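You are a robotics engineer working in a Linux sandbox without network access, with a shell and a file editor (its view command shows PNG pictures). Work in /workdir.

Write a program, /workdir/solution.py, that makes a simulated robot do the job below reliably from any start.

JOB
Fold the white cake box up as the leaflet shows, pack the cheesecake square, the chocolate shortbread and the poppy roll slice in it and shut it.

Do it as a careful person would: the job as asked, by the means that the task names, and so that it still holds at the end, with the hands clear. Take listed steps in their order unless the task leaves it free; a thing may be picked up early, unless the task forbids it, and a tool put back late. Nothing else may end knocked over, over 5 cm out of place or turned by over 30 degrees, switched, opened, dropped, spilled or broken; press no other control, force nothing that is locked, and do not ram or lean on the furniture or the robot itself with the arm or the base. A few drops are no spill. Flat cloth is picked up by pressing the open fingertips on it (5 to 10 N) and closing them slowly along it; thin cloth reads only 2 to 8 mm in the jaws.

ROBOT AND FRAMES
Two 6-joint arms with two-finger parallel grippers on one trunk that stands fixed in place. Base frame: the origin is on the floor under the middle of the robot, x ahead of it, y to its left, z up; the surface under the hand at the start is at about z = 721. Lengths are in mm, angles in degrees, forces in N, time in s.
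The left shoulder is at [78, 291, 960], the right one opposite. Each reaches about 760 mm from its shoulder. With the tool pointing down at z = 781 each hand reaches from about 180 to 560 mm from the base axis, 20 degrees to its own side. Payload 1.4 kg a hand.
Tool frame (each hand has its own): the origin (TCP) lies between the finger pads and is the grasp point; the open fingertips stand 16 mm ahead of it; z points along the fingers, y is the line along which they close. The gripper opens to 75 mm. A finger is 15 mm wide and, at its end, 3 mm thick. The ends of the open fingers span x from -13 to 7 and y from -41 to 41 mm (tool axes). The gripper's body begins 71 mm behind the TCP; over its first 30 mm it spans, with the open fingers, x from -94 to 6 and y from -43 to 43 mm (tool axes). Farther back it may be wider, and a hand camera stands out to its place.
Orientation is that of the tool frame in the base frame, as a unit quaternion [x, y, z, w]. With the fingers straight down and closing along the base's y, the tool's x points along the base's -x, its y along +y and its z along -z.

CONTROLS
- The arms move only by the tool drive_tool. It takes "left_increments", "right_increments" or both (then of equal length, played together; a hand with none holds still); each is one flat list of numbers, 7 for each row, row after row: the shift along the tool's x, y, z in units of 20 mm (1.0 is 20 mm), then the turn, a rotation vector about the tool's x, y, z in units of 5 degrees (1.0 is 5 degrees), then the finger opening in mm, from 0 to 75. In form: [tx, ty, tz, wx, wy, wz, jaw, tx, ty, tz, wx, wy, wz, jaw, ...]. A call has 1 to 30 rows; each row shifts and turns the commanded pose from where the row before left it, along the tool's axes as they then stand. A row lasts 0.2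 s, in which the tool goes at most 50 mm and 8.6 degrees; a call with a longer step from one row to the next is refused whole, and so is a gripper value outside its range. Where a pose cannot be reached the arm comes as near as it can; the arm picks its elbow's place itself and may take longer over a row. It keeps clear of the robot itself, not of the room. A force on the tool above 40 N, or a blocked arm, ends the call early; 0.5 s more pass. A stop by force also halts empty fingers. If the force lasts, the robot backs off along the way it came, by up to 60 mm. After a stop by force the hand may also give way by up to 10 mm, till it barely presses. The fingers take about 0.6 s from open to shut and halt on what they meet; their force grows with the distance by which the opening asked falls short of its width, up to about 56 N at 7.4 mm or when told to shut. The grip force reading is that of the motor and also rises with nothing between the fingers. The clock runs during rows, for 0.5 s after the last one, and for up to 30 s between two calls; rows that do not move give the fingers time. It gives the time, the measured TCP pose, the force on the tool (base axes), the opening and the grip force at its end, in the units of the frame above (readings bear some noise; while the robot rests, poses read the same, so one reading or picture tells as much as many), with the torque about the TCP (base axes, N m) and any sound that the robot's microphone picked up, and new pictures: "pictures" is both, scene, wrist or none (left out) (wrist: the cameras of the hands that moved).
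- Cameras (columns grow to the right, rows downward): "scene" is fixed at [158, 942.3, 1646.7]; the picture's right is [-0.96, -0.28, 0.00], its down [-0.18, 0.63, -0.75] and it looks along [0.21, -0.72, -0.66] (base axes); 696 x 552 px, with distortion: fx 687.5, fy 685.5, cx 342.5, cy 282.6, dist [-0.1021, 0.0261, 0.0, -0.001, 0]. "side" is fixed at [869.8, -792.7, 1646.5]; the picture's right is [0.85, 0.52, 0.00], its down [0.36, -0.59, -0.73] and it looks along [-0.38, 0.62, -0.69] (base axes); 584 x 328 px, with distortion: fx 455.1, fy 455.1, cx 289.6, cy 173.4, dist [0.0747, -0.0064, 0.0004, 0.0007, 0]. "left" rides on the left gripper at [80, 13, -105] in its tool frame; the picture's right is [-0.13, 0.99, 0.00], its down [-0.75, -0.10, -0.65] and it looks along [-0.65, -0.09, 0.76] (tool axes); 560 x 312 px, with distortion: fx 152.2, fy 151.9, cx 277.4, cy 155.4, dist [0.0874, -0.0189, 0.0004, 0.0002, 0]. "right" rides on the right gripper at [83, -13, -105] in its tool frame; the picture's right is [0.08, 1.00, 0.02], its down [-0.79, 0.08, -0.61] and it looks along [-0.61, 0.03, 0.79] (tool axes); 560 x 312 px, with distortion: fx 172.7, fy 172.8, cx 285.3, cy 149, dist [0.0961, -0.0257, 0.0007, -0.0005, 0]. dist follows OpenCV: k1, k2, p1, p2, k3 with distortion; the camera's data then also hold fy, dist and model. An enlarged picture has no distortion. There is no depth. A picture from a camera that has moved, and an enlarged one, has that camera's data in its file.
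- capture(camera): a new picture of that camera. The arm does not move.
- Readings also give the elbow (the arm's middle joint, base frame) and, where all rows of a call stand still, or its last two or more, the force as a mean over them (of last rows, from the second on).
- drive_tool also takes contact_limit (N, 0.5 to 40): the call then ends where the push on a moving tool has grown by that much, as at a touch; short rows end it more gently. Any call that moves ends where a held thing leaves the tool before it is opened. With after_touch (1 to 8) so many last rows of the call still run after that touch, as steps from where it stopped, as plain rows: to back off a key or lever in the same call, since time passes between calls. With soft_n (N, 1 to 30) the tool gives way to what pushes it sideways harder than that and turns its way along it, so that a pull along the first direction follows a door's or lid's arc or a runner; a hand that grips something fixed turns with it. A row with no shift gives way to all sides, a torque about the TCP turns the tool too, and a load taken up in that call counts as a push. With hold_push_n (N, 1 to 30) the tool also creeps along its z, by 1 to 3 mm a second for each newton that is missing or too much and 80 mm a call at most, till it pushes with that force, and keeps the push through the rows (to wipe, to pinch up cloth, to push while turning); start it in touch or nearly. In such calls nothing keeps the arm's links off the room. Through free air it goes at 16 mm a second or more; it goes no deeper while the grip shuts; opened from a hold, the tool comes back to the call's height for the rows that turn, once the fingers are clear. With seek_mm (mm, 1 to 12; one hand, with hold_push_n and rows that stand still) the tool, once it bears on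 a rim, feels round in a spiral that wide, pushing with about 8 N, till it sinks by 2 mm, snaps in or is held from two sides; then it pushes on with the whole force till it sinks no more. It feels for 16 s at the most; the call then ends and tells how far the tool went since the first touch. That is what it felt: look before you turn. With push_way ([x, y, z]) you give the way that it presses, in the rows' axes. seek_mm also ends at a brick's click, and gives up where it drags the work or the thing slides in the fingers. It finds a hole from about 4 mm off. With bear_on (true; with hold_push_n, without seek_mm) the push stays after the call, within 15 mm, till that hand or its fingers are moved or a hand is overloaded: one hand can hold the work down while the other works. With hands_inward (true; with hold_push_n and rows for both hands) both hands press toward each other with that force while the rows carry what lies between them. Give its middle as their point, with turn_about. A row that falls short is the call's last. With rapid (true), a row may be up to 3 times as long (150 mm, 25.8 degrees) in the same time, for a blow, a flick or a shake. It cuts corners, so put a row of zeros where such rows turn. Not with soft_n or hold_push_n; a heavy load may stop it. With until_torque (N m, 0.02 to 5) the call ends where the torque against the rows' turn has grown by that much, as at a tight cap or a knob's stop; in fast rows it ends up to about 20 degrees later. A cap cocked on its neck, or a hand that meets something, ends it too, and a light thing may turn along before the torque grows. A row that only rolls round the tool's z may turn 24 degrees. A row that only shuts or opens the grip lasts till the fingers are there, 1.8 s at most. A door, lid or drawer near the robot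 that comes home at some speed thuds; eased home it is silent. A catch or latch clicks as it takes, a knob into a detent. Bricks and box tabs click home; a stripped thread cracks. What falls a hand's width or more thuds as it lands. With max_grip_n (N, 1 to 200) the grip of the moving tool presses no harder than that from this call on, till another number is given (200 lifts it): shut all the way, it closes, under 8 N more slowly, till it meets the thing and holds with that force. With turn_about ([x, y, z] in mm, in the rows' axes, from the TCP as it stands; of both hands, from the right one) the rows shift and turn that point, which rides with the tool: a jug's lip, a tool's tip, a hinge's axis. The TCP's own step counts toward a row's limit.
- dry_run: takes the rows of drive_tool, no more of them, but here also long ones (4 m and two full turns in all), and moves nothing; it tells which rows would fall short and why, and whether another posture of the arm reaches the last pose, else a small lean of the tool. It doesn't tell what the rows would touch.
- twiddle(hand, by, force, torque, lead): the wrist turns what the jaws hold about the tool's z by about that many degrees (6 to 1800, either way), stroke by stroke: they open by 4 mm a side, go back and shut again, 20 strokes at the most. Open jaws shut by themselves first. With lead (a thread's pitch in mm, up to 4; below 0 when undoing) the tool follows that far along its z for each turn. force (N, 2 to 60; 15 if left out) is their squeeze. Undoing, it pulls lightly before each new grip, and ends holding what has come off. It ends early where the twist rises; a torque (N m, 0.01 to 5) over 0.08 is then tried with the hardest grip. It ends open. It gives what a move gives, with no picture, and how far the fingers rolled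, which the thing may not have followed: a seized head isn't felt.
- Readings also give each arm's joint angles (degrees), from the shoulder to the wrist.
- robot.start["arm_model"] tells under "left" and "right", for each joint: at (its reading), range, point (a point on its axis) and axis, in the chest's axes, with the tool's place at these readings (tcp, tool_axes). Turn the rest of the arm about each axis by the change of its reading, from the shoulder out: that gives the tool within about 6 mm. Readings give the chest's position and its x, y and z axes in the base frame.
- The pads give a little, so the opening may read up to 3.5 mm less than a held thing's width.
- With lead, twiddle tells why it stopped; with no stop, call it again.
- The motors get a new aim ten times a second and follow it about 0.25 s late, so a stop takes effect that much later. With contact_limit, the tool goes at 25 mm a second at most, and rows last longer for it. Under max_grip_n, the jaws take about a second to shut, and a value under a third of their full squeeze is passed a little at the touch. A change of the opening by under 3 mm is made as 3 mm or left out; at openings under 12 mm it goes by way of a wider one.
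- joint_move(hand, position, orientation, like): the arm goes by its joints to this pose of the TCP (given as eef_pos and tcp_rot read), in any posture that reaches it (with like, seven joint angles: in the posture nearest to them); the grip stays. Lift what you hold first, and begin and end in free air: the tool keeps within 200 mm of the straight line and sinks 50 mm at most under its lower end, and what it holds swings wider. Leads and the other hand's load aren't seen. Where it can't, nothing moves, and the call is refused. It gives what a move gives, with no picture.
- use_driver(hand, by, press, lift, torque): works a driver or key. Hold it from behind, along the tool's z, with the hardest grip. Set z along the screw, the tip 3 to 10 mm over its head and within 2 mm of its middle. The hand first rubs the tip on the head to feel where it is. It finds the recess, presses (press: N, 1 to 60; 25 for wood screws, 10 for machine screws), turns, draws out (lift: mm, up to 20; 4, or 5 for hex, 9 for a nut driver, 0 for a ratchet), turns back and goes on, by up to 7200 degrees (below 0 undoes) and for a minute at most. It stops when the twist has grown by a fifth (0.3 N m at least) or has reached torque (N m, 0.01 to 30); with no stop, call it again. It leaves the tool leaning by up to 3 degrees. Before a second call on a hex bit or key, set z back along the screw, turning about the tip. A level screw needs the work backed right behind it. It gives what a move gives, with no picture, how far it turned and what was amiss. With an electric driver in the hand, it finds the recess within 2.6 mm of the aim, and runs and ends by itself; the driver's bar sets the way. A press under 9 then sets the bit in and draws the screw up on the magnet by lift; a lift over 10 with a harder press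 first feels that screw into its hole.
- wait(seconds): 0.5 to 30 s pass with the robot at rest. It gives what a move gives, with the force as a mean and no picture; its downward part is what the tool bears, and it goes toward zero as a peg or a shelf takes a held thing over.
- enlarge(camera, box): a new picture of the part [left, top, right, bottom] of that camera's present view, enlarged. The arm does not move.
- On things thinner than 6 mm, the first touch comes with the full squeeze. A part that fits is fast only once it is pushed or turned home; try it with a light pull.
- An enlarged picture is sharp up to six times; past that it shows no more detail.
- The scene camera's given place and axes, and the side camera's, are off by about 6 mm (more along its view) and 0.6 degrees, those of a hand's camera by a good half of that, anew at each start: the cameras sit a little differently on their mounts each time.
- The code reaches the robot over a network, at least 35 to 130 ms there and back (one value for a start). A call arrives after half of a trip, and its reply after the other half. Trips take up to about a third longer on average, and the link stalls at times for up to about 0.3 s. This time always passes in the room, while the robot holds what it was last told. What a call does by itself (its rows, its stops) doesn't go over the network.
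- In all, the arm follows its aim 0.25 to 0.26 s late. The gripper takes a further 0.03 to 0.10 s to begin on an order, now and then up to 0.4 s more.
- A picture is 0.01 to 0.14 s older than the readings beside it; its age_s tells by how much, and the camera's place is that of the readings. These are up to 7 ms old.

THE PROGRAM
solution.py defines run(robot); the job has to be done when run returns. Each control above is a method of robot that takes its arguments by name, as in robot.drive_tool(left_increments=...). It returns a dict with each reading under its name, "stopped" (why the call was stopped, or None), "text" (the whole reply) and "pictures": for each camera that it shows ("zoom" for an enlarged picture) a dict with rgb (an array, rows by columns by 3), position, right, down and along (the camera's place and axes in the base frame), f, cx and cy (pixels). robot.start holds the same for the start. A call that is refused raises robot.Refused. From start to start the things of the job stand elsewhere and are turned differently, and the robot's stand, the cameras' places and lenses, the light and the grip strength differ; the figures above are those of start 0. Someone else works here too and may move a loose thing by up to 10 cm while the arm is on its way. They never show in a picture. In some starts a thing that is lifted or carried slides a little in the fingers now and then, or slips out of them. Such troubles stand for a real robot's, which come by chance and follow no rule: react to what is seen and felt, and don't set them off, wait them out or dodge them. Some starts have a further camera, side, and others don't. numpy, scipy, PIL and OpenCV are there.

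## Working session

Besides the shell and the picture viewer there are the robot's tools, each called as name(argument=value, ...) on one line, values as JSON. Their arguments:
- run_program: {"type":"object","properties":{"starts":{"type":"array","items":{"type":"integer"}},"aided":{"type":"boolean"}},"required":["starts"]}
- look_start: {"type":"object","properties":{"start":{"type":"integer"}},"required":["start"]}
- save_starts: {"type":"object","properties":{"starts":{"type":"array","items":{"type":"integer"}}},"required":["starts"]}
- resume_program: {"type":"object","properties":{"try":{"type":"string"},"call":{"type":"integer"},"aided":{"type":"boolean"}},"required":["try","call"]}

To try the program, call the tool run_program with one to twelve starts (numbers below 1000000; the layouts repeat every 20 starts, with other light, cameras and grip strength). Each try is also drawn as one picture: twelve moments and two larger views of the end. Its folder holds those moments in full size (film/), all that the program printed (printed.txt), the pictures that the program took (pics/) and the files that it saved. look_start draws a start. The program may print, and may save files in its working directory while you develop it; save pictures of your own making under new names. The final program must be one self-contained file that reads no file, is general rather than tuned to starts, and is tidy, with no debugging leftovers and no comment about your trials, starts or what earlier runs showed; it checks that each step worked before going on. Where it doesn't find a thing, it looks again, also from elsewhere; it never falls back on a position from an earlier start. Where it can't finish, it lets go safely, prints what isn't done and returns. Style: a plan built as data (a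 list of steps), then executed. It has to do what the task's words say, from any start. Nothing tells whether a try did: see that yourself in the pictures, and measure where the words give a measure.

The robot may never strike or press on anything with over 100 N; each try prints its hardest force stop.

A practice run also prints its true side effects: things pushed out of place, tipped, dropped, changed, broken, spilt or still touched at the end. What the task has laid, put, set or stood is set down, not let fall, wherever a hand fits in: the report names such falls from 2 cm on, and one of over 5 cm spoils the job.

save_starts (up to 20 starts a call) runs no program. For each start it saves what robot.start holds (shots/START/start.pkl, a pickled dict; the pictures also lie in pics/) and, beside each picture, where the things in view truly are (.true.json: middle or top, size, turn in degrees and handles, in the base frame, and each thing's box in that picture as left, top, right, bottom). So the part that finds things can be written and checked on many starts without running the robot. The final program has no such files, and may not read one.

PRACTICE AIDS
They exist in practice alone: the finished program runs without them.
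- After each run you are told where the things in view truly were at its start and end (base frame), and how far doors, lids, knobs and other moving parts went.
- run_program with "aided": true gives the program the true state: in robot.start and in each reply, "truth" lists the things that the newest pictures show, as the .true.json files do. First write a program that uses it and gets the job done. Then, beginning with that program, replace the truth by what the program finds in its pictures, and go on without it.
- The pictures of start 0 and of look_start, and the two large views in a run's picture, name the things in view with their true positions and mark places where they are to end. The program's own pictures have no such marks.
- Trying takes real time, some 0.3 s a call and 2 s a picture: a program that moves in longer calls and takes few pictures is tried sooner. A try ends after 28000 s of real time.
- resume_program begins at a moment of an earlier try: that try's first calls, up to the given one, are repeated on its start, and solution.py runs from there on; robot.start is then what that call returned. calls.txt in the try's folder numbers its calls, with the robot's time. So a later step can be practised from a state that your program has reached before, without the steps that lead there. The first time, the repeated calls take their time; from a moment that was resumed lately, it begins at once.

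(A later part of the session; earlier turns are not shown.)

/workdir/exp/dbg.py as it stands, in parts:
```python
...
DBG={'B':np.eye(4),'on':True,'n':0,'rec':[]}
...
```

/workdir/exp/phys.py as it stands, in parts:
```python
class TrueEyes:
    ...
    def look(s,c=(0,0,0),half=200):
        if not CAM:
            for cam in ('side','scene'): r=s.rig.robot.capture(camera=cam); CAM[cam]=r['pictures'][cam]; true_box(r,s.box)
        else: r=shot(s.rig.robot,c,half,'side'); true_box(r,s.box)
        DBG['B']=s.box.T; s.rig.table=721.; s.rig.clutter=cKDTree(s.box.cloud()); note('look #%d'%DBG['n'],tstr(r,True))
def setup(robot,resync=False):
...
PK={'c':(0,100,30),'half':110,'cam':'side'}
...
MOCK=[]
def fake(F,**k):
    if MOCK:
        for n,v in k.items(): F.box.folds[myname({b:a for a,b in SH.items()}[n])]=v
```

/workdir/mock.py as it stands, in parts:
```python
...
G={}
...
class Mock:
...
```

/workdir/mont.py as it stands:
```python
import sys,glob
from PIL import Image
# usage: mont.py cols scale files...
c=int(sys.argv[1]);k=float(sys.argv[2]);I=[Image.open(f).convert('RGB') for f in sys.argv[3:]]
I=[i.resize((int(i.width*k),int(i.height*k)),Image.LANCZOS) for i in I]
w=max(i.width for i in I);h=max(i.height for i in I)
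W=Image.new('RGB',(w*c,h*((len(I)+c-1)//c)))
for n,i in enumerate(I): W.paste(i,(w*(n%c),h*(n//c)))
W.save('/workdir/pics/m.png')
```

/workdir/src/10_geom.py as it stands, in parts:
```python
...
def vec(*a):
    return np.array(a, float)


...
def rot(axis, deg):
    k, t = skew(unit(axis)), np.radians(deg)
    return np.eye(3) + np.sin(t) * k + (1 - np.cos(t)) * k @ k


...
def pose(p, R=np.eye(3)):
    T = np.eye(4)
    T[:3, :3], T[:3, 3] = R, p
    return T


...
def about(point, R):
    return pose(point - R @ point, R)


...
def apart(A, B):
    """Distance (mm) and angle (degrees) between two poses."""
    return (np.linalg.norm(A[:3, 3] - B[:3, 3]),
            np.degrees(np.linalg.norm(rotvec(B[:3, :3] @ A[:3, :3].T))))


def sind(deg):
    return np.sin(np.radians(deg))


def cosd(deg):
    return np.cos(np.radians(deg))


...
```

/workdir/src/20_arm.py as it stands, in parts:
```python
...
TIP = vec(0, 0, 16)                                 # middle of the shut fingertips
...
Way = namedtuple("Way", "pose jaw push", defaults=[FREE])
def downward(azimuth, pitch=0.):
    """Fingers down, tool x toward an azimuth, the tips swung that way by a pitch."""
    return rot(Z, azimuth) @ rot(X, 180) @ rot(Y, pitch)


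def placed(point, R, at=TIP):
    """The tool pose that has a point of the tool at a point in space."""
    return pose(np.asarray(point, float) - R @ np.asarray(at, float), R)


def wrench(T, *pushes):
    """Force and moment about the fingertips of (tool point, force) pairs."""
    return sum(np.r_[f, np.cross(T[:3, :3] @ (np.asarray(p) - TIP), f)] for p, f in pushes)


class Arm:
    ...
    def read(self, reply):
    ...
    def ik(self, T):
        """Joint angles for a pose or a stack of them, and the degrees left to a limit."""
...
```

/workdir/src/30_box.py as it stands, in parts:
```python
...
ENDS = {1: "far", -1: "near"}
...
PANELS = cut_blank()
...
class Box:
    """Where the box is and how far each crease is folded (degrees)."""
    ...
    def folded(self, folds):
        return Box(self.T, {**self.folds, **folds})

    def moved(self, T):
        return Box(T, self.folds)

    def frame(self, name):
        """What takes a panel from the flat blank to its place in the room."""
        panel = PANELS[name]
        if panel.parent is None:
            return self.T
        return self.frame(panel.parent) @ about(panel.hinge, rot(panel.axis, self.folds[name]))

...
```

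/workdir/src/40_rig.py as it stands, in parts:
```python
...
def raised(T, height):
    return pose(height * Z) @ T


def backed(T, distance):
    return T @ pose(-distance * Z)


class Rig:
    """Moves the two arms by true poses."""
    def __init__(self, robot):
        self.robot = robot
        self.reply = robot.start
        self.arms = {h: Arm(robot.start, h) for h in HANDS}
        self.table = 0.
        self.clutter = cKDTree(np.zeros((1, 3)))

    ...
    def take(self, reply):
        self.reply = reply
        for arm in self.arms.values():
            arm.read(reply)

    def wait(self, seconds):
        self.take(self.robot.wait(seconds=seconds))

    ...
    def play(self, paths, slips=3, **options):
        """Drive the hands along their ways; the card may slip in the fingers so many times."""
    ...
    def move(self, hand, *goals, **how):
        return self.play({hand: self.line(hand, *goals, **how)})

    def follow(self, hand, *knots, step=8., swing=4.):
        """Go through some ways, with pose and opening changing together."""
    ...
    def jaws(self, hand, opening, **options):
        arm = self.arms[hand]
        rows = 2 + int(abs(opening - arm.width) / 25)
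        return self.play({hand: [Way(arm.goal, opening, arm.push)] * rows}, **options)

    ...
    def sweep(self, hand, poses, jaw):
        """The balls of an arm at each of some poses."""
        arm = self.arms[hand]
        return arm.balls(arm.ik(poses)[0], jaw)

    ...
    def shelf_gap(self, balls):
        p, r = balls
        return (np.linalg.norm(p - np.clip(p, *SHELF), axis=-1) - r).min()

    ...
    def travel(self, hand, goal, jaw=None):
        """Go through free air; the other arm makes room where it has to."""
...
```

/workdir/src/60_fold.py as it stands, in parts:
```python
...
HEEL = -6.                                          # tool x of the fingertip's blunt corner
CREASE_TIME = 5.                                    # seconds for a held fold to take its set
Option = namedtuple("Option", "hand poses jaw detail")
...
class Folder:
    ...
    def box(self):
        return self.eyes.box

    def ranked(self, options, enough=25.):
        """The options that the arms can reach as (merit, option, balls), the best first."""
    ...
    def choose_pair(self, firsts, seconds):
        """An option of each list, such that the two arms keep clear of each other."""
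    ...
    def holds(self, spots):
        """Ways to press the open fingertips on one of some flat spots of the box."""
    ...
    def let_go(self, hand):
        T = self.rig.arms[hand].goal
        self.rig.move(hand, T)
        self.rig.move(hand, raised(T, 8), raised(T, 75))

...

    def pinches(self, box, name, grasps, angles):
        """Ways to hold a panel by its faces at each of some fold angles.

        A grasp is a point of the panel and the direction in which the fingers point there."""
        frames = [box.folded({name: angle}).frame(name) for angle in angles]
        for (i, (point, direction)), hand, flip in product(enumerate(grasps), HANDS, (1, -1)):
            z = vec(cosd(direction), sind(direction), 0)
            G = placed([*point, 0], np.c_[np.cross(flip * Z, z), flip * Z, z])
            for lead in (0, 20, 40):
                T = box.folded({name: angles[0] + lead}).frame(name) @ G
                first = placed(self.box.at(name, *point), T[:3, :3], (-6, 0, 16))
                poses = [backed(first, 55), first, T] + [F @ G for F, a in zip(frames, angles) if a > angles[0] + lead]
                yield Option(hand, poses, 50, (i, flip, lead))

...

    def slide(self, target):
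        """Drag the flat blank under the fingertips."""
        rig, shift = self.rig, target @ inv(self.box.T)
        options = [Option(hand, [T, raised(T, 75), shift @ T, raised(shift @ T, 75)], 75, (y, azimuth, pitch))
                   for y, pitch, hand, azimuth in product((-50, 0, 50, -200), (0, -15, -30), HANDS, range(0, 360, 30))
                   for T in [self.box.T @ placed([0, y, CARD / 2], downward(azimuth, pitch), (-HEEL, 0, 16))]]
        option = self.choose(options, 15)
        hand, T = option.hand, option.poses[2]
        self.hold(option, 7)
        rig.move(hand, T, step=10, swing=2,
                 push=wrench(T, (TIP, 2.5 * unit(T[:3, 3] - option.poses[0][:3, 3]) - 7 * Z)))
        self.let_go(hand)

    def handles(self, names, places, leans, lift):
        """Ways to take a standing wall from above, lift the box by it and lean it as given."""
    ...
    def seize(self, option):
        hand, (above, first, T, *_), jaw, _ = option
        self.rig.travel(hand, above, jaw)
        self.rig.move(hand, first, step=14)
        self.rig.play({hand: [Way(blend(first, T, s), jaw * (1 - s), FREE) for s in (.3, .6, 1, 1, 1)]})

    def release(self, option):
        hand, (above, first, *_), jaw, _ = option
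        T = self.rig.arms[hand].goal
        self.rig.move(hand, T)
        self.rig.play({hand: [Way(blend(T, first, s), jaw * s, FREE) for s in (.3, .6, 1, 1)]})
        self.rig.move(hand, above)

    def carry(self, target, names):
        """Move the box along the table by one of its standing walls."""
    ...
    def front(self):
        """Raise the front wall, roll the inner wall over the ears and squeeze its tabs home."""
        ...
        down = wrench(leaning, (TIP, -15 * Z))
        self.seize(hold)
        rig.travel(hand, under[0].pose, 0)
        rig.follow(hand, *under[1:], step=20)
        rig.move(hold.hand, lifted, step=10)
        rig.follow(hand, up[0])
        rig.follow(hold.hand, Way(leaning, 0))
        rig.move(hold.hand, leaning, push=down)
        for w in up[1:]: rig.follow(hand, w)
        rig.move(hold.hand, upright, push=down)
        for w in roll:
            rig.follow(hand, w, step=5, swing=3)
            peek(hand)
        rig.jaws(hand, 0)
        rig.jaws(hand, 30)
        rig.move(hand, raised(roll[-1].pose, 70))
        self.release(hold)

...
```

```bash
cd /workdir && ./lg 60 130
```

```text
look #4 box[379,133,722]y-2t0 wt=102 iw=37 fw=90 beN=-6 feN=90 sN=91 sF=91 beF=-9 
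  #5 l[7 80 18] e[1 1 5] w22.0 iw=53  
  #6 l[7 80 14] e[2 1 0] w22.0 g1 iw=56  
  #7 l[7 80 13] e[2 0 -0] w22.0 g2  
  #8 l[8 86 14] e[2 1 1] w12.1 iw=103 wt=74 sF=90  {'stopped': 'stopped in row 1 (left hand): the held thing left the tool; the co
  #11 l[7 86 14] e[1 1 0] w12.1 r[-91 -70 18] e[3 3 3] w1.1 g53  
  #12 l[7 87 14] e[1 -0 0] w5.5 g53 iw=109 wt=72 sF=89  
  #13 l[7 87 14] e[1 -0 0] w5.5 g53  
w 5.5 []
  #16 l[4 81 21] e[-2 2 -4] w22.2 iw=84 fw=88 wt=73  
  #17 l[4 81 93] e[-2 2 -2] w22.0 iw=59 wt=54 fw=52 feN=89 sF=90  
look #18 box[379,133,722]y-2t0 beN=-6 iw=59 wt=54 sN=91 fw=52 feF=88 sF=90 beF=-9 
```

```bash
cd /workdir && ls runs/035_start12/pics runs/003_start6 pics | head -70; python3 mont.py 2 1.2 runs/035_start12/pics/*zoom.png runs/003_start6/leaf.png
```

```text
pics:
blank.png
layouts.png
m.png
m1.png
m2.png
m3.png

runs/003_start6:
calls.txt
film
film.png
leaf.png
pics
printed.txt
solution.py

runs/035_start12/pics:
242_zoom.json
242_zoom.png
245_side.json
245_side.png
246_scene.json
246_scene.png
257_zoom.json
257_zoom.png
260_zoom.json
260_zoom.png
```

View /workdir/pics/m.png

```text
read_image /workdir/pics/m.png failed: ret.returncode=1, ret.stderr=b'convert: the picture is 4800x3600 pixels; each side may be at most 4096\n'
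```

```bash
cd /workdir && python3 -c "
import cv2,numpy as np
a=cv2.imread('runs/035_start12/pics/257_zoom.png'); b=cv2.imread('runs/003_start6/leaf.png'); c=cv2.imread('pics/blank.png'); print(a.shape,b.shape,c.shape)
f=lambda x,h:cv2.resize(x,(int(x.shape[1]*h/x.shape[0]),h),interpolation=cv2.INTER_AREA)
cv2.imwrite('pics/m.png',np.hstack([f(b,700),f(c,700)]))"
```

```text
(312, 560, 3) (1500, 2000, 3) (1024, 1920, 3)
```

View /workdir/pics/m.png

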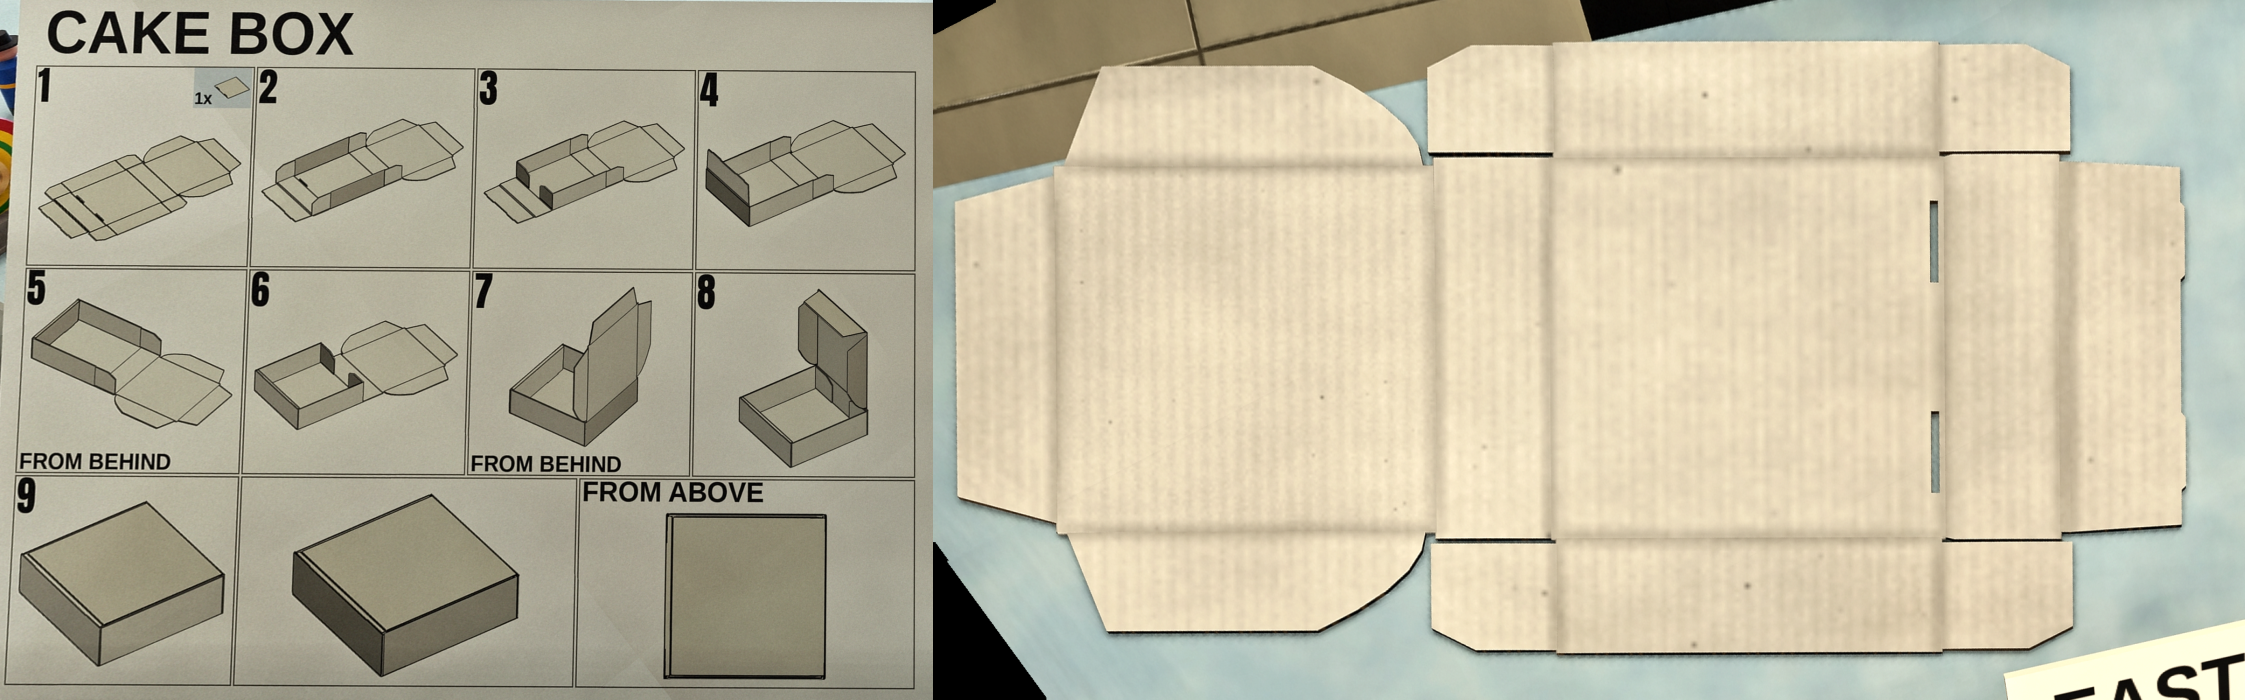

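```bash
cd /workdir && cat > exp/f4.py <<'EOF'
def body(robot,rig,eyes,F):
    DBG['on']=True; PK['cam']='hand'
    rig.arms['right'].jaw=0
    B=F.box.T; h='left'; R=downward(180,-15)
    def W(u,z,w,y=90.5): return Way(B@placed([u,y-w/2,z],R,(6,0,16)),w)
    def squeeze(u,z,n):
        rig.follow(h,W(u,24,22),W(u,z,22))
        rig.follow(h,W(u,z+2,12),Way(W(u,z+5,7).pose,0)); rig.jaws(h,0)
        rig.jaws(h,0,max_grip_n=n)
        T=W(u,3,7).pose
        for f in (5,10,15,20,25):
            rig.move(h,T,push=wrench(T,(TIP,-f*Z)))
        rig.move(h,T)
        rig.play({h:[W(u,4,20)]*3},max_grip_n=200)
        eyes.look((0,100,0),130)
        return F.box.folds['wall top']+F.box.folds['inner wall']>174
    for u,z,n in ((0,13,8),(0,13,14),(0,13,20)):
        if squeeze(u,z,n): break
    rig.move(h,raised(rig.arms[h].goal,70)); eyes.look((0,100,0),130)
EOF
./mk f4
```

```text
(no output)
```

resume_program(try="runs/033_start12", call=198, aided=true)

```text
start 12: the program ran to its end; ended at 401 s after 18 calls; force stops 0; side effects: cake box right side is still touched; cake box right back ear is still touched; picture: runs/036_start12/film.png
truly, at the start (base frame, mm): white cake box middle [369.0, 17.0, 722.0], turned 175.0 degrees; cheesecake square middle [599.0, 23.0, 734.0], turned -178.0 degrees; white cake box inside top [369.0, 16.0, 723.0], turned 175.0 degrees; chocolate shortbread middle [590.0, 114.0, 732.0], turned -84.0 degrees; poppy roll slice middle [575.0, -102.0, 732.0], turned -52.0 degrees; white cake box front wall middle [379.0, 132.0, 722.0], turned to -0.0 degrees (shut 90.0, open 0.0); white cake box wall top middle [381.0, 161.0, 722.0], turned to -0.0 degrees (shut 90.0, open 0.0); white cake box lid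 middle [350.0, -210.0, 722.0], turned to 0.0 degrees (shut 90.0, open 0.0); white cake box inner wall middle [384.0, 188.0, 722.0], turned to -0.0 degrees (shut 90.0, open 0.0); white cake box back wall middle [359.0, -98.0, 722.0], turned to -0.0 degrees (shut 90.0, open 0.0); white cake box right front ear middle [268.0, 142.0, 722.0], turned to -0.0 degrees (shut 90.0, open 0.0); white cake box left lid wing middle [452.0, -222.0, 722.0], turned to 0.0 degrees (shut 90.0, open 0.0); white cake box right lid wing middle [247.0, -205.0, 722.0], turned to 0.0 degrees (shut 90.0, open 0.0); white cake box left front ear middle [490.0, 124.0, 722.0], turned to -0.0 degrees (shut 90.0, open 0.0); white cake box left back ear middle [471.0, -107.0, 722.0], turned to 0.0 degrees (shut 90.0, open 0.0); white cake box right back ear middle [248.0, -88.0, 722.0], turned to 0.0 degrees (shut 90.0, open 0.0)
truly, at the end (base frame, mm): white cake box middle [379.0, 133.0, 722.0], turned 178.0 degrees; cheesecake square middle [599.0, 23.0, 734.0], turned -178.0 degrees; white cake box inside top [379.0, 132.0, 723.0], turned 178.0 degrees; chocolate shortbread middle [590.0, 114.0, 732.0], turned -84.0 degrees; poppy roll slice middle [575.0, -102.0, 732.0], turned -52.0 degrees; white cake box wall top middle [383.0, 221.0, 774.0], turned to 88.5 degrees (shut 90.0, open 0.0); white cake box right back ear middle [287.0, 22.0, 747.0], turned to -5.5 degrees (shut 90.0, open 0.0); white cake box inner wall middle [383.0, 218.0, 749.0], turned to 90.7 degrees (shut 90.0, open 0.0); white cake box front wall middle [383.0, 223.0, 748.0], turned to 89.5 degrees (shut 90.0, open 0.0); white cake box right side middle [294.0, 137.0, 748.0], turned to 91.2 degrees (shut 90.0, open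 0.0); white cake box left front ear middle [439.0, 218.0, 748.0], turned to 89.6 degrees (shut 90.0, open 0.0); white cake box back wall middle [375.0, 18.0, 722.0], turned to 0.1 degrees (shut 90.0, open 0.0); white cake box left side middle [465.0, 130.0, 748.0], turned to 90.5 degrees (shut 90.0, open 0.0); white cake box right lid wing middle [267.0, -94.0, 722.0], turned to 0.4 degrees (shut 90.0, open 0.0); white cake box lid middle [370.0, -94.0, 722.0], turned to 0.0 degrees (shut 90.0, open 0.0); white cake box left back ear middle [465.0, 15.0, 747.0], turned to -9.3 degrees (shut 90.0, open 0.0)
truly, parts that move: white cake box front wall turns from 90 (shut) to 0 (open) degrees: -0 at the start, -0 to 90.5 on the way, 89.5 at the end; white cake box wall top turns from 90 (shut) to 0 (open) degrees: -0 at the start, -0 to 102.4 on the way, 88.5 at the end; white cake box lid turns from 90 (shut) to 0 (open) degrees: 0 at the start, 0 to 0.1 on the way, 0 at the end; white cake box inner wall turns from 90 (shut) to 0 (open) degrees: -0 at the start, -0 to 106.9 on the way, 90.7 at the end; white cake box back wall turns from 90 (shut) to 0 (open) degrees: -0 at the start, -0.1 to 0.1 on the way, 0.1 at the end; white cake box right front ear turns from 90 (shut) to 0 (open) degrees: -0 at the start, -0 to 90 on the way, 89.6 at the end; white cake box left lid wing turns from 90 (shut) to 0 (open) degrees: 0 at the start, 0 to 0 on the way, 0 at the end; white cake box right lid wing turns from 90 (shut) to 0 (open) degrees: 0 at the start, 0 to 0.4 on the way, 0.4 at the end
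```

```bash
cd /workdir && ./lg 60 150
```

```text
look #4 box[379,133,722]y-2t0 wt=102 iw=37 fw=90 beN=-6 feN=90 sN=91 sF=91 beF=-9 
  #5 l[7 80 19] e[1 1 5] w22.0 iw=52  
  #6 l[8 86 21] e[2 -1 2] w5.9 g28 box[379,133,722]y-3t0 iw=107 wt=73 sF=90  
  #7 l[8 86 21] e[2 -1 1] w5.5 g53 box[379,133,722]y-2t0  
  #8 l[8 86 21] e[2 -1 1] w6.2 g12  
  #9 l[8 87 18] e[2 -0 13] w6.4 g10 box[379,132,722]y-2t0 iw=92 wt=89  {'heard': 'click, click'}
  #10 l[9 87 12] e[3 -0 7] w6.4 g11  
  #11 l[9 87 7] e[4 -0 2] w6.4 g10 box[379,133,722]y-2t0  
  #12 l[11 86 3] e[6 -1 -1] w6.4 g10  
  #13 l[12 87 4] e[6 -0 -0] w6.4 g9  
  #14 l[9 88 4] e[3 1 -1] w6.4 g9  
  #15 l[5 81 4] e[-1 1 -1] w20.2 iw=91 wt=88  
look #16 box[379,133,722]y-2t0 iw=91 fw=90 wt=88 beN=-6 feF=90 sN=91 sF=90 beF=-9 
  #17 l[5 81 74] e[-1 1 -2] w20.2  
look #18 box[379,133,722]y-2t0 wt=88 beN=-6 iw=91 fw=90 sN=91 feF=90 sF=90 beF=-9 
```

```bash
cd /workdir
python3 - <<'EOF'
s=open('/workdir/src/60_fold.py').read()
a=s.index('    def pinches('); b=s.index('    def slide(')
new='''    def pinches(self, name, grasps, legs, leads=(0, 2, 4)):
        """Ways to hold a panel by its faces while the box goes through some legs of shapes.

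        A grasp is a point of the panel and the direction in which the fingers point there.
        With a lead, the closing jaws gather the panel into a later shape of the first leg."""
        frames = [shape.frame(name) for leg in legs for shape in leg]
        ends = np.cumsum([len(leg) for leg in legs])
        for lead, (point, direction), hand, flip in product(leads, grasps, HANDS, (1, -1)):
            z = vec(cosd(direction), sind(direction), 0)
            arc = [F @ placed([*point, 0], np.c_[np.cross(flip * Z, z), flip * Z, z]) for F in frames[lead:]]
            first = placed(self.box.at(name, *point), arc[0][:3, :3], (0, -flip * min(12, 4 * lead), 16))
            yield Option(hand, [backed(first, 55), first, *arc], 56, (ends - lead, direction, flip, lead))

    def crease(self, option, meanwhile=None):
        """Pinch a free panel, lead it through its legs, letting each fold set, and let go."""
        rig, (hand, (above, first, *arc), jaw, (ends, *_)) = self.rig, option
        rig.travel(hand, above, jaw)
        rig.move(hand, first, step=12)
        rig.follow(hand, Way(arc[0], 0), Way(arc[0], 0), Way(arc[0], 0))
        if meanwhile:
            meanwhile()
        for a, b in zip((1, *ends), ends):
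            rig.move(hand, *arc[a:b], swing=7)
            if b < len(arc):
                rig.wait(CREASE_TIME)
        rig.jaws(hand, 36)
        rig.move(hand, backed(rig.arms[hand].goal, 55))

    def ear(self, g, end, spots):
        name = f"{ENDS[g]} {end} ear"
        y = PANELS[name].hinge[1]
        grasps = [((116 * g, y + 42 * np.sign(y)), 90 + 90 * g + lean) for lean in (0, 12, -12)]
        options = self.pinches(name, grasps, self.box.legs({name: 152}, {name: 92}))
        work, hold = self.choose_pair(options, self.holds(spots))
        self.hold(hold, 12)
        self.crease(work)
        self.let_go(hold.hand)

    def back(self):
        """Tip the box so that a finger gets under the lid, and push lid and back wall upright."""
        rig, box = self.rig, self.box

        def ways(azimuth, pitch):
            def way(point, tilt):
                at = (HEEL * np.sign(pitch), 0, 16)
                return Way(box.T @ placed(point, rot(X, tilt) @ downward(azimuth, pitch), at), 0)

            def behind(angle, lid=0):
                shape = Box(np.eye(4)).folded({"back wall": angle, "lid": lid})
                return way(shape.at("flap", 0, -335, -4), np.clip(95 - angle, 20, 45))

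            return ([way([0, -385, 70], 45), way([0, -375, 14], 45), way([0, -335, 10], 45)],
                    [behind(a, 8) for a in range(10, 91, 10)], [behind(a) for a in (80, 65, 50, 38)])

        options = [Option(hand, [w.pose for part in ways(*detail) for w in part], 0, detail)
                   for hand in HANDS for detail in product((180, 0), (0, -15, 15, -30, 30))]
        work, hold = self.choose_pair(options, self.handles(["front wall"], (0, 50, -50), (0, TIPPED), 3))
        hand, (under, up, down) = work.hand, ways(*work.detail)
        _, _, level, tipped, _ = hold.poses
        self.seize(hold)
        rig.travel(hand, under[0].pose, 0)
        rig.follow(hand, under[1], step=20)
        rig.move(hold.hand, tipped, swing=3)
        rig.follow(hand, under[2], up[0], step=15)
        rig.move(hold.hand, level, swing=3, push=wrench(level, (TIP, -6 * Z)))
        for w in up[1:]: rig.follow(hand, w, step=20)
        rig.wait(CREASE_TIME)
        rig.follow(hand, *down, step=20)
        rig.move(hand, backed(down[-1].pose, 50))
        self.release(hold)

    def steadied(self, options):
        """Crease a part of the lid while the other hand holds the box by its front wall."""
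        work, hold = self.choose_pair(options, self.handles(["front wall"], (0, 50, -50), [0], 3))
        self.seize(hold)
        self.rig.move(hold.hand, hold.poses[2], push=wrench(hold.poses[2], (TIP, -6 * Z)))
        self.crease(work)
        self.release(hold)

    def wing(self, g):
        name, now = ENDS[g] + " wing", self.box.folds["back wall"]
        grasps = [((118 * g, -278), 90 + g * lean) for lean in (0, 15, 30)]
        self.steadied([option for wall in (now, 70, 85) for option in self.pinches(
            name, grasps, self.box.legs({name: 163, "back wall": wall}, {name: 98, "back wall": now}))])

    def flap(self):
        now = self.box.folds["back wall"]
        grasps = [((0, -338), 90 + lean) for lean in (0, 20, -20, 40, -40)]
        self.steadied([option for wall in (30, 20, 10) for option in self.pinches(
            "flap", grasps, self.box.legs({"flap": 118, "back wall": wall}, {"flap": 70, "back wall": now}))])

'''
s=s[:a]+new+s[b:]
a=s.index('        for w in up[1:]: rig.follow(hand, w)\n        rig.move(hold.hand, upright'); 
s=s[:a]+'''        rig.follow(hand, *up[1:])
        rig.move(hold.hand, upright, push=down)
        rig.follow(hand, *roll, step=5, swing=3)
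        self.latch(hand, downward(*work.detail), HEEL * np.sign(work.detail[1]))
        self.release(hold)

    def latch(self, hand, R, corner):
        """Squeeze the tabs along the base, then slide the inner wall down till they click."""
        rig, arm = self.rig, self.rig.arms[hand]

        def astride(height, width, jaw=None):
            return Way(self.box.T @ placed([0, 90.5 - width / 2, height], R, (corner, 0, 16)), width if jaw is None else jaw)

        rig.heard = ""
        for height, rise in ((12, 6), (8, 12), (5, 18)):
            rig.follow(hand, astride(height, 22))
            rig.follow(hand, astride(height + rise / 2, 12), *[astride(height + rise, 7, 0)] * 3)
            if arm.width < 8.5:
                rig.jaws(hand, 0, max_grip_n=8)
                T = astride(5, 7).pose
                rig.move(hand, T, push=wrench(T, (TIP, -13 * Z)))
                rig.move(hand, T)
            rig.play({hand: [astride(8, 22)] * 3}, max_grip_n=200)
            if "click" in rig.heard:
                break
        rig.move(hand, astride(75, 22).pose)


ROLL = (((90, 40, 13), 44, 4), ((90, 75, 13), 34, 4), ((90, 92, 28), 24, 3), ((90, 92, 55), 20, 2))
TIPPED = 12
'''
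open('/workdir/src/60_fold.py','w').write(s)
s=open('/workdir/src/30_box.py').read()
s=s.replace('''    def moved(self, T):''','''    def legs(self, *stops):
        """For each of some sets of folds, the shapes on the way to it, ten degrees apart."""
        legs, box = [], self
        for folds in stops:
            n = 1 + int(max(abs(angle - box.folds[name]) for name, angle in folds.items()) / 10)
            legs.append([box.folded({name: box.folds[name] + k / n * (angle - box.folds[name])
                                     for name, angle in folds.items()}) for k in range(n + 1)])
            box = legs[-1][-1]
        return legs

    def moved(self, T):''')
open('/workdir/src/30_box.py','w').write(s)
s=open('/workdir/src/40_rig.py').read()
s=s.replace('''        self.reply = reply
        for arm''','''        self.reply = reply
        self.heard += reply.get("heard") or ""
        for arm''').replace('''        self.table = 0.
''','''        self.heard = ""
        self.table = 0.
''')
open('/workdir/src/40_rig.py','w').write(s)
EOF
cat > exp/f5.py <<'EOF'
def body(robot,rig,eyes,F):
    fake(F,sF=89,sN=89,feF=89,feN=89)
    if MOCK: F.box.T=pose([378,135,722],rot(Z,-3))
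    DBG['on']=False
    F.front(); fake(F,fw=90,wt=90,iw=90); eyes.look((0,100,0),130)
    for g in (1,-1):
        F.ear(g,'back',[(0,50),(0,-220),(0,-290)]); fake(F,**{'be'+'.FN'[g]:88}); eyes.look((0,-100,0),200)
    DBG['on']=True
    F.back(); fake(F,bw=50); eyes.look((0,-150,100),200)
    for g in (1,-1):
        F.wing(g); fake(F,**{'w'+'.FN'[g]:95}); eyes.look((0,-150,100),200)
    F.flap(); eyes.look((0,-150,100),200)
EOF
./mk f5 && python3 mock.py && grep -v '  #' log.txt | cut -c1-170
```

```text
Traceback (most recent call last):
  File "/workdir/mock.py", line 34, in <module>
    G['run'](m); print('calls',m.n,'sim',round(m.t),'cpu',round(time.time()-t))
    ~~~~~~~~^^^
  File "solution.py", line 1057, in run
    try: body(*setup(robot,robot.start['time']>0))
         ~~~~^^^^^^^^^^^^^^^^^^^^^^^^^^^^^^^^^^^^^
  File "solution.py", line 1077, in body
    F.wing(g); fake(F,**{'w'+'.FN'[g]:95}); eyes.look((0,-150,100),200)
    ~~~~~~^^^
  File "solution.py", line 875, in wing
    self.steadied([option for wall in (now, 70, 85) for option in self.pinches(
    ~~~~~~~~~~~~~^^^^^^^^^^^^^^^^^^^^^^^^^^^^^^^^^^^^^^^^^^^^^^^^^^^^^^^^^^^^^^
  File "solution.py", line 866, in steadied
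    work, hold = self.choose_pair(options, self.handles(["front wall"], (0, 50, -50), [0], 3))
                 ~~~~~~~~~~~~~~~~^^^^^^^^^^^^^^^^^^^^^^^^^^^^^^^^^^^^^^^^^^^^^^^^^^^^^^^^^^^^^
  File "solution.py", line 652, in choose_pair
    raise Failure("there is no room for both hands")
Failure: there is no room for both hands
```

```bash
cd /workdir && grep -v '  #' log.txt | cut -c1-170; cat off.py; cat > t.py <<'EOF'
import sys; sys.argv=['x']
from mock import *
globals().update(G)
m=Mock(12); robot,rig,eyes,F=setup(m)
print(np.degrees(rig.arms['right'].low),np.degrees(rig.arms['right'].high))
G['MOCK'].append(1)
fake(F,sF=89,sN=89,feF=89,feN=89,fw=90,wt=90,iw=90,beF=88,beN=88,bw=50); F.box.T=pose([378,135,722],rot(Z,-3))
for g in (1,-1):
  name=ENDS[g]+' wing'
  for wall in (50,85):
    for o in F.pinches(name,[((118*g,-278),90+g*l) for l in (0,30)],F.box.legs({name:163,'back wall':wall}),(0,)):
        q,sp=rig.arms[o.hand].ik(o.poses); k=sp.argmin()
        if o.hand=='right': print(g,wall,o.hand,o.detail[1:],round(sp.min()),k,np.degrees(q[k]).round(),round(rig.shelf_gap(rig.sweep(o.hand,o.poses,50))))
EOF
python3 t.py
```

```text
look #2 
pair 25.0 [('left', (180, -15)), ('right', ('near side', -30, -70, 1))]
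look #37 
pair 16.1 [('left', (array([15, 23]), 180, 1, 2)), ('right', ((0, -290), 240, -45))]
look #51 
pair 21.7 [('left', (array([13, 21]), 0, 1, 4)), ('right', ((0, -290), 280, -45))]
look #65 
pair 22.9 [('right', (180, -15)), ('left', ('front wall', 0, 0, 1))]
look #88 
import glob,pickle,sys
def note(*a): pass
exec(''.join(open(f).read() for f in sorted(glob.glob('/workdir/src/*.py'))))
np.set_printoptions(precision=1,suppress=True,linewidth=200)
def start(n): return pickle.load(open(f'/workdir/shots/{n}/start.pkl','rb'))
[-148.  -88.    2.  -88.    2. -118.] [173. 118. 175.  88. 178. 118.]
1 50 right (90, 1, 0) -14 19 [  22.   15.  118.   27.   54. -132.] 62
1 50 right (90, -1, 0) -58 4 [  15.   28.  103.   34.   52. -176.] 80
1 50 right (120, 1, 0) -37 0 [  9.  75.  22. 112.  50. -10.] 13
1 50 right (120, -1, 0) -55 1 [ 12.  67.  34. 105.  48. 173.] 27
1 85 right (90, 1, 0) 5 19 [  46.   45.   54.   77.   87. -113.] 60
1 85 right (90, -1, 0) -59 5 [ 19.  29.  97.  40.  59. 177.] 38
1 85 right (120, 1, 0) -37 0 [  9.  75.  22. 112.  50. -10.] 13
1 85 right (120, -1, 0) -55 1 [ 12.  67.  34. 105.  48. 173.] 27
-1 50 right (90, 1, 0) -61 17 [  27.   -3.  144.   16.   56. -179.] 16
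-1 50 right (90, -1, 0) -21 0 [  30.  -30.  151.   35.   58. -139.] -18
-1 50 right (60, 1, 0) -55 19 [ 23.  24. 106.  67.  52. 173.] -28
-1 50 right (60, -1, 0) 5 1 [  70.  -17.  170.  -18.  108. -104.] -28
-1 85 right (90, 1, 0) -60 15 [ 49.  14. 105.  51.  82. 178.] 16
-1 85 right (90, -1, 0) -21 0 [  30.  -30.  151.   35.   58. -139.] -18
-1 85 right (60, 1, 0) -59 16 [  49.   50.   45.  106.   81. -177.] -28
-1 85 right (60, -1, 0) -24 18 [ 45.  70.  22. 112.  75.  16.] -28
```

View /workdir/pics/layouts.png

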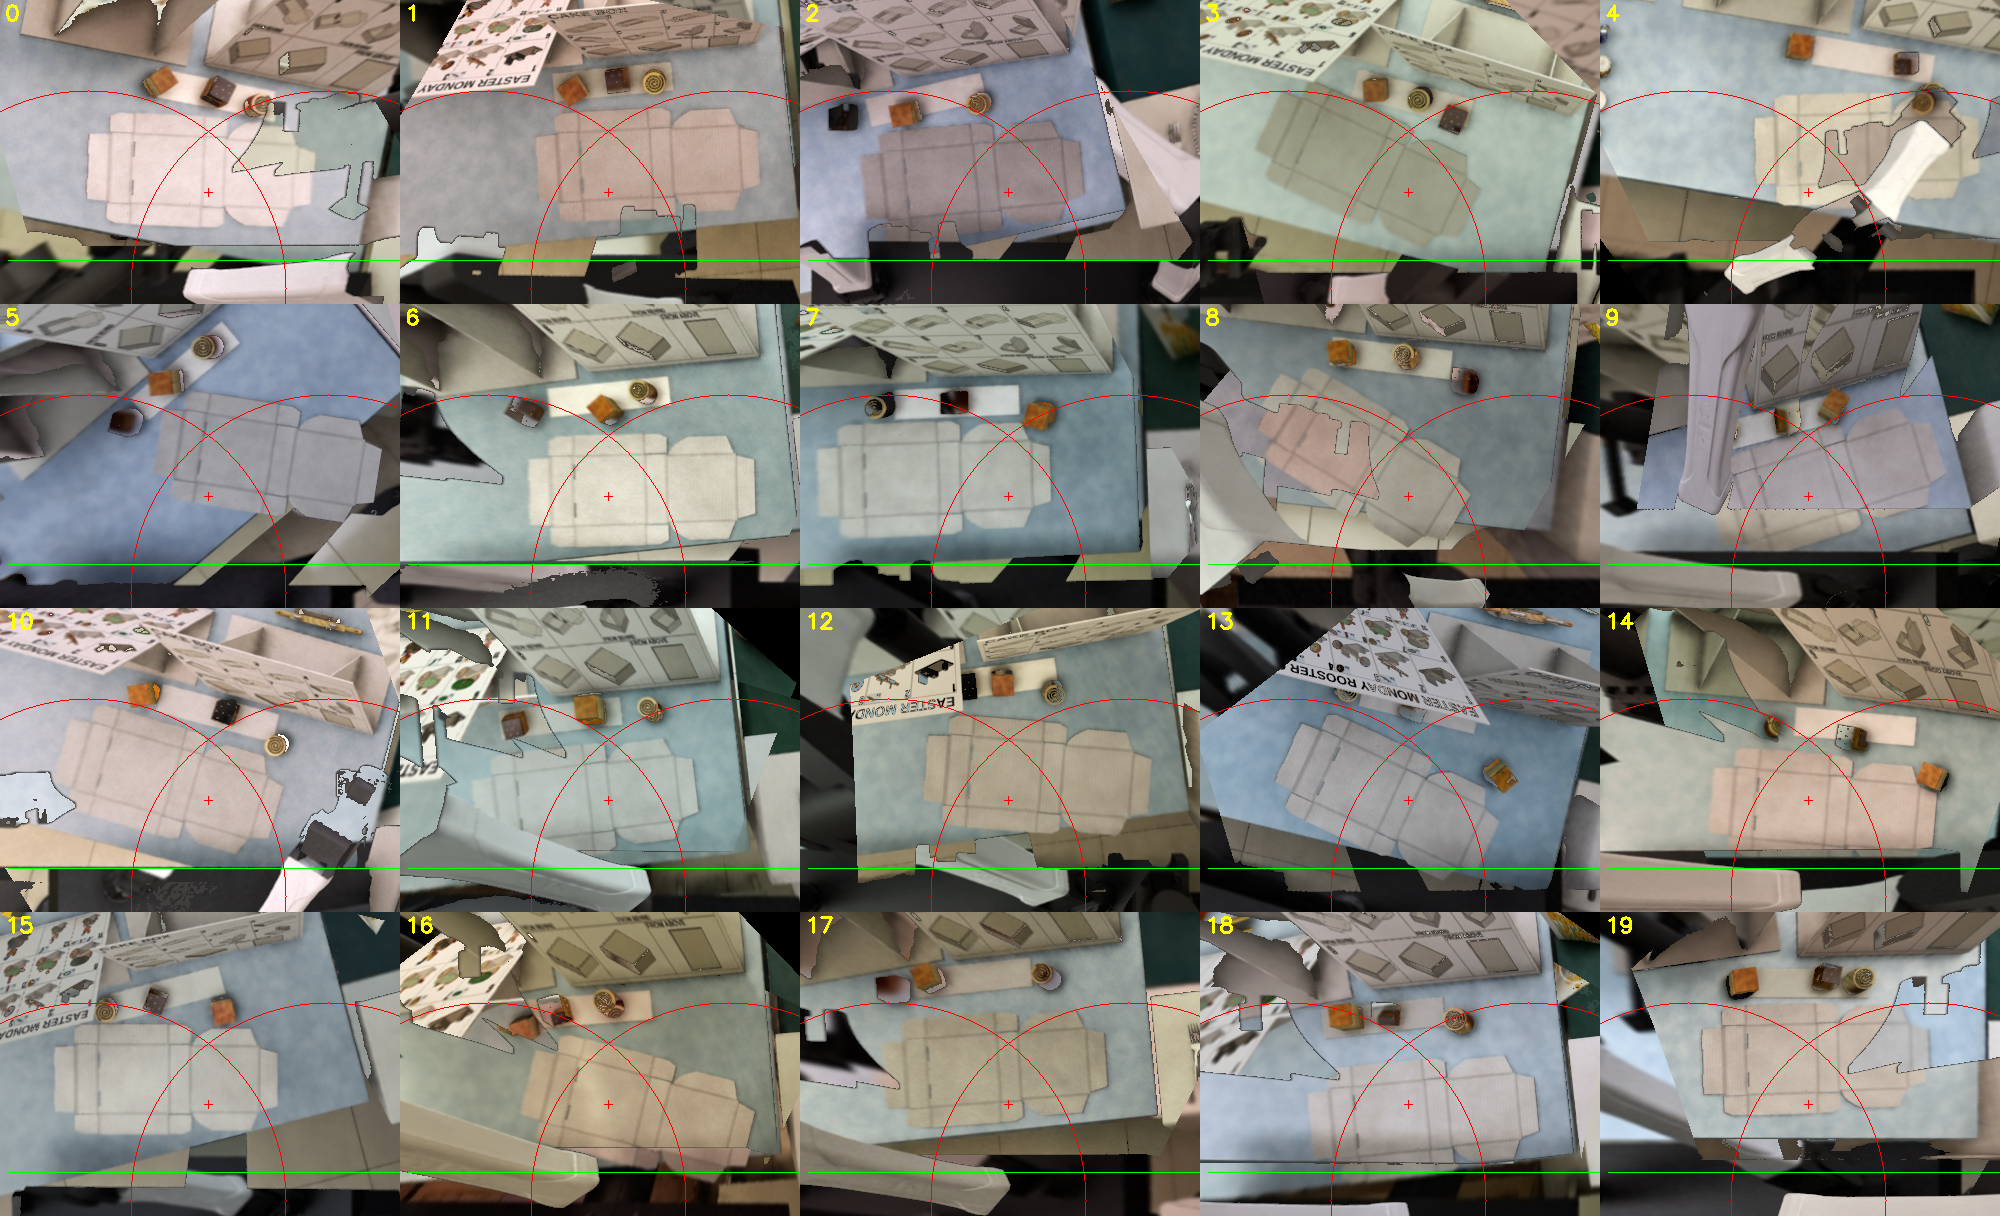

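```bash
cd /workdir && cat topmap.py
```

```text
exec(open('exp/lib0.py').read()+open('exp/vis0.py').read())
import json
s=0.4; tiles=[]
for st in range(20):
    S=pickle.load(open(f'shots/{st}/start.pkl','rb'))
    import glob
    z=[t for f in glob.glob(f'shots/{st}/pics/*true.json') for t in json.load(open(f))['things'] if t['name']=='white cake box'][0]['centre'][2]
    W,H=int(1000*s),int(760*s)
    px,py=np.meshgrid(np.arange(W),np.arange(H)); Xw=np.c_[(780-py/s).ravel(),(520-px/s).ravel(),np.full(W*H,z)]
    out=np.zeros((H,W,3),np.float32)
    for c in ('right','left','side','scene'):
        V=View(S['pictures'][c]); p,ok=V.project(Xw); I=V.sample(p.reshape(H,W,2)); m=ok.reshape(H,W)&((I.mean(2)>60)|(out.sum(2)==0))
        if c in('side','scene'): out[m]=I[m]
    out=out.astype(np.uint8).copy(); P=lambda x,y:(int((520-y)*s),int((780-x)*s))
    for y in (300,-300): cv2.circle(out,P(60,y),int(495*s),(255,0,0),1)
    cv2.line(out,P(130,500),P(130,-500),(0,255,0),1); cv2.drawMarker(out,P(300,0),(255,0,0),0,8)
    cv2.putText(out,str(st),(5,20),0,.7,(255,255,0),2); tiles.append(out)
cv2.imwrite('pics/layouts.png',np.vstack([np.hstack(tiles[i:i+5]) for i in range(0,20,5)])[...,::-1])
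```

```bash
cd /workdir && python3 - <<'EOF'
s=open('exp/f5.py').read()
s=s.replace("""    for g in (1,-1):
        F.wing""","""    T=pose([350,100,722],rot(Z,12)); F.carry(T,['front wall']); eyes.look((0,-150,100),200)
    if MOCK: F.box.T=T
    for g in (1,-1):
        F.wing""")
open('exp/f5.py','w').write(s)
EOF
./mk f5 && python3 mock.py && grep -v '  #' log.txt | cut -c1-170 | tail -9
```

```text
Traceback (most recent call last):
  File "/workdir/mock.py", line 34, in <module>
    G['run'](m); print('calls',m.n,'sim',round(m.t),'cpu',round(time.time()-t))
    ~~~~~~~~^^^
  File "solution.py", line 1057, in run
    try: body(*setup(robot,robot.start['time']>0))
         ~~~~^^^^^^^^^^^^^^^^^^^^^^^^^^^^^^^^^^^^^
  File "solution.py", line 1079, in body
    F.wing(g); fake(F,**{'w'+'.FN'[g]:95}); eyes.look((0,-150,100),200)
    ~~~~~~^^^
  File "solution.py", line 875, in wing
    self.steadied([option for wall in (now, 70, 85) for option in self.pinches(
    ~~~~~~~~~~~~~^^^^^^^^^^^^^^^^^^^^^^^^^^^^^^^^^^^^^^^^^^^^^^^^^^^^^^^^^^^^^^
  File "solution.py", line 866, in steadied
    work, hold = self.choose_pair(options, self.handles(["front wall"], (0, 50, -50), [0], 3))
                 ~~~~~~~~~~~~~~~~^^^^^^^^^^^^^^^^^^^^^^^^^^^^^^^^^^^^^^^^^^^^^^^^^^^^^^^^^^^^^
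  File "solution.py", line 652, in choose_pair
    raise Failure("there is no room for both hands")
Failure: there is no room for both hands
```

```bash
cd /workdir && grep -v '  #' log.txt | cut -c1-170 | tail -3; cat > t.py <<'EOF'
import sys; sys.argv=['x']
from mock import *
globals().update(G)
m=Mock(12); robot,rig,eyes,F=setup(m)
G['MOCK'].append(1)
fake(F,sF=89,sN=89,feF=89,feN=89,fw=90,wt=90,iw=90,beF=88,beN=88,bw=50)
def best(opts):
    r=F.ranked(opts); return f"{r[0][0]:3.0f}{r[0][1].hand[0]}" if r else '  . '
for x in (300,340,380,420):
  for y in (-40,40,120,200):
    s=f'{x} {y:4d} '
    for yaw in (-25,-12,0,12):
      F.box.T=pose([x,y,722],rot(Z,yaw)); s+=' |'
      for g in (1,-1):
        name=ENDS[g]+' wing'
        s+=best([o for wall in (50,68,85) for o in F.pinches(name,[((118*g,-278),90+g*l) for l in (0,15,-15)],F.box.legs({name:163,'back wall':wall}),(0,3,5)) if o.detail[2]==g])
      s+=best([o for wall in (30,20,10) for o in F.pinches('flap',[((0,-338),90+l) for l in (0,20,-20,40,-40)],F.box.legs({'flap':118,'back wall':wall}),(0,3))])
    print(s)
EOF
time python3 t.py
```

```text
look #88 
choose 15.0 left ('front wall', 0, 0, 1)
look #96 
300  -40  | 19r  .   .  | 12r  .   .  |  .   .  11r |  .   .  25r
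300   40  | 25r  .   .  | 16r  .   .  |  .   .  16r |  .   .  25r
300  120  | 25r  .   .  | 24r  .  12r |  8r  .  17r |  .   .  25r
300  200  | 25r  .   .  | 25r  .   .  | 10r  .  10r |  .   9r 25r
340  -40  | 17r  .   .  |  6r  .  14r |  .   .  17r |  .   .  25r
340   40  | 25r  .  13r | 11r  .  13r |  .   .  17r |  .   .  25r
340  120  | 25r  .  14r | 19r  .  10r |  .  11r 20r |  .  14r 25r
340  200  | 25r  .   .  | 24r  .   6r |  .  11r 17r |  .  19r 25r
380  -40  | 14r  .  17r |  .   .  19r |  .   .  25r |  .   .  25r
380   40  | 23r  .  14r |  5r  .  24r |  .  12r 25r |  .   .  25r
380  120  | 25r  .   8r | 14r  .  15r |  .  22r 25r |  .   8r 25r
380  200  | 25r  .   .  | 15r  .   .  |  .  25r 25r |  .  13r 25r
420  -40  |  9r  .  22r |  .  14r 25r |  .   .  25r |  .   .  25r
420   40  | 19r  .  21r |  .  23r 25r |  .  11r 25r |  .   .  25r
420  120  | 25r  .  10r |  8r 25r 25r |  .  25r 25r |  .   .  25r
420  200  | 25r  .  14l | 11r 25r 24l |  .  25r 25r |  .   7r 25r
real	0m11.829s
user	0m11.982s
sys	0m0.036s
```

```bash
cd /workdir && cat > t.py <<'EOF'
import sys; sys.argv=['x']
from mock import *
globals().update(G)
m=Mock(12); robot,rig,eyes,F=setup(m)
G['MOCK'].append(1)
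fake(F,sF=89,sN=89,feF=89,feN=89,fw=90,wt=90,iw=90,beF=88,beN=88,bw=50)
def best(opts):
    r=F.ranked(opts); return f"{r[0][0]:3.0f}{r[0][1].hand[0]}" if r else '  . '
for x in (280,320,360,400):
  for y in (-40,40,120,200):
    s=f'{x} {y:4d} '
    for yaw in (-25,-12,0,12):
      B=pose([x,y,722],rot(Z,yaw)); s+=' |'
      for g in (1,-1):
        name=ENDS[g]+' wing'; O=[]
        for tip in (0,14):
          F.box.T=B@about(vec(0,89.6,0),rot(-X,tip))
          O+=[o for wall in (50,68,85) for o in F.pinches(name,[((118*g,-278),90+g*l) for l in (0,15,-15)],F.box.legs({name:163,'back wall':wall}),(0,3,5)) if o.detail[2]==g]
        s+=best(O)
    print(s)
EOF
time python3 t.py
```

```text
280  -40  | 19r  6r | 13r  6r |  .   5r |  .   . 
280   40  | 25r  5r | 18r  6r |  8r  6r |  .  11r
280  120  | 25r  5r | 25r  5r | 10r  5r |  .  20r
280  200  | 25r  5r | 25r  5r | 13r  5r |  .  22r
320  -40  | 18r  6r |  9r  5r |  .  11r |  .   . 
320   40  | 25r  5r | 14r  6r |  .  19r |  .   7r
320  120  | 25r  5r | 22r  5r |  5r 23r |  .  20r
320  200  | 25r  5r | 25r  5r |  6r 24r |  .  25r
360  -40  | 16r  6r |  .  17r |  .   9r |  .   . 
360   40  | 25r  5r |  8r 25r |  .  20r |  .   . 
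360  120  | 25r  5r | 15r 25r |  .  25r |  .  14r
360  200  | 25r  .  | 20r 25r |  .  25r |  .  21r
400  -40  | 12r 25r |  .  17r |  .   .  |  .   . 
400   40  | 21r 25r |  .  25r |  .  16r |  .   . 
400  120  | 25r 25r | 12r 25r |  .  25r |  .   9r
400  200  | 25r 25r | 13r 25r |  .  25r |  .  10r
real	0m14.056s
user	0m14.142s
sys	0m0.052s
```

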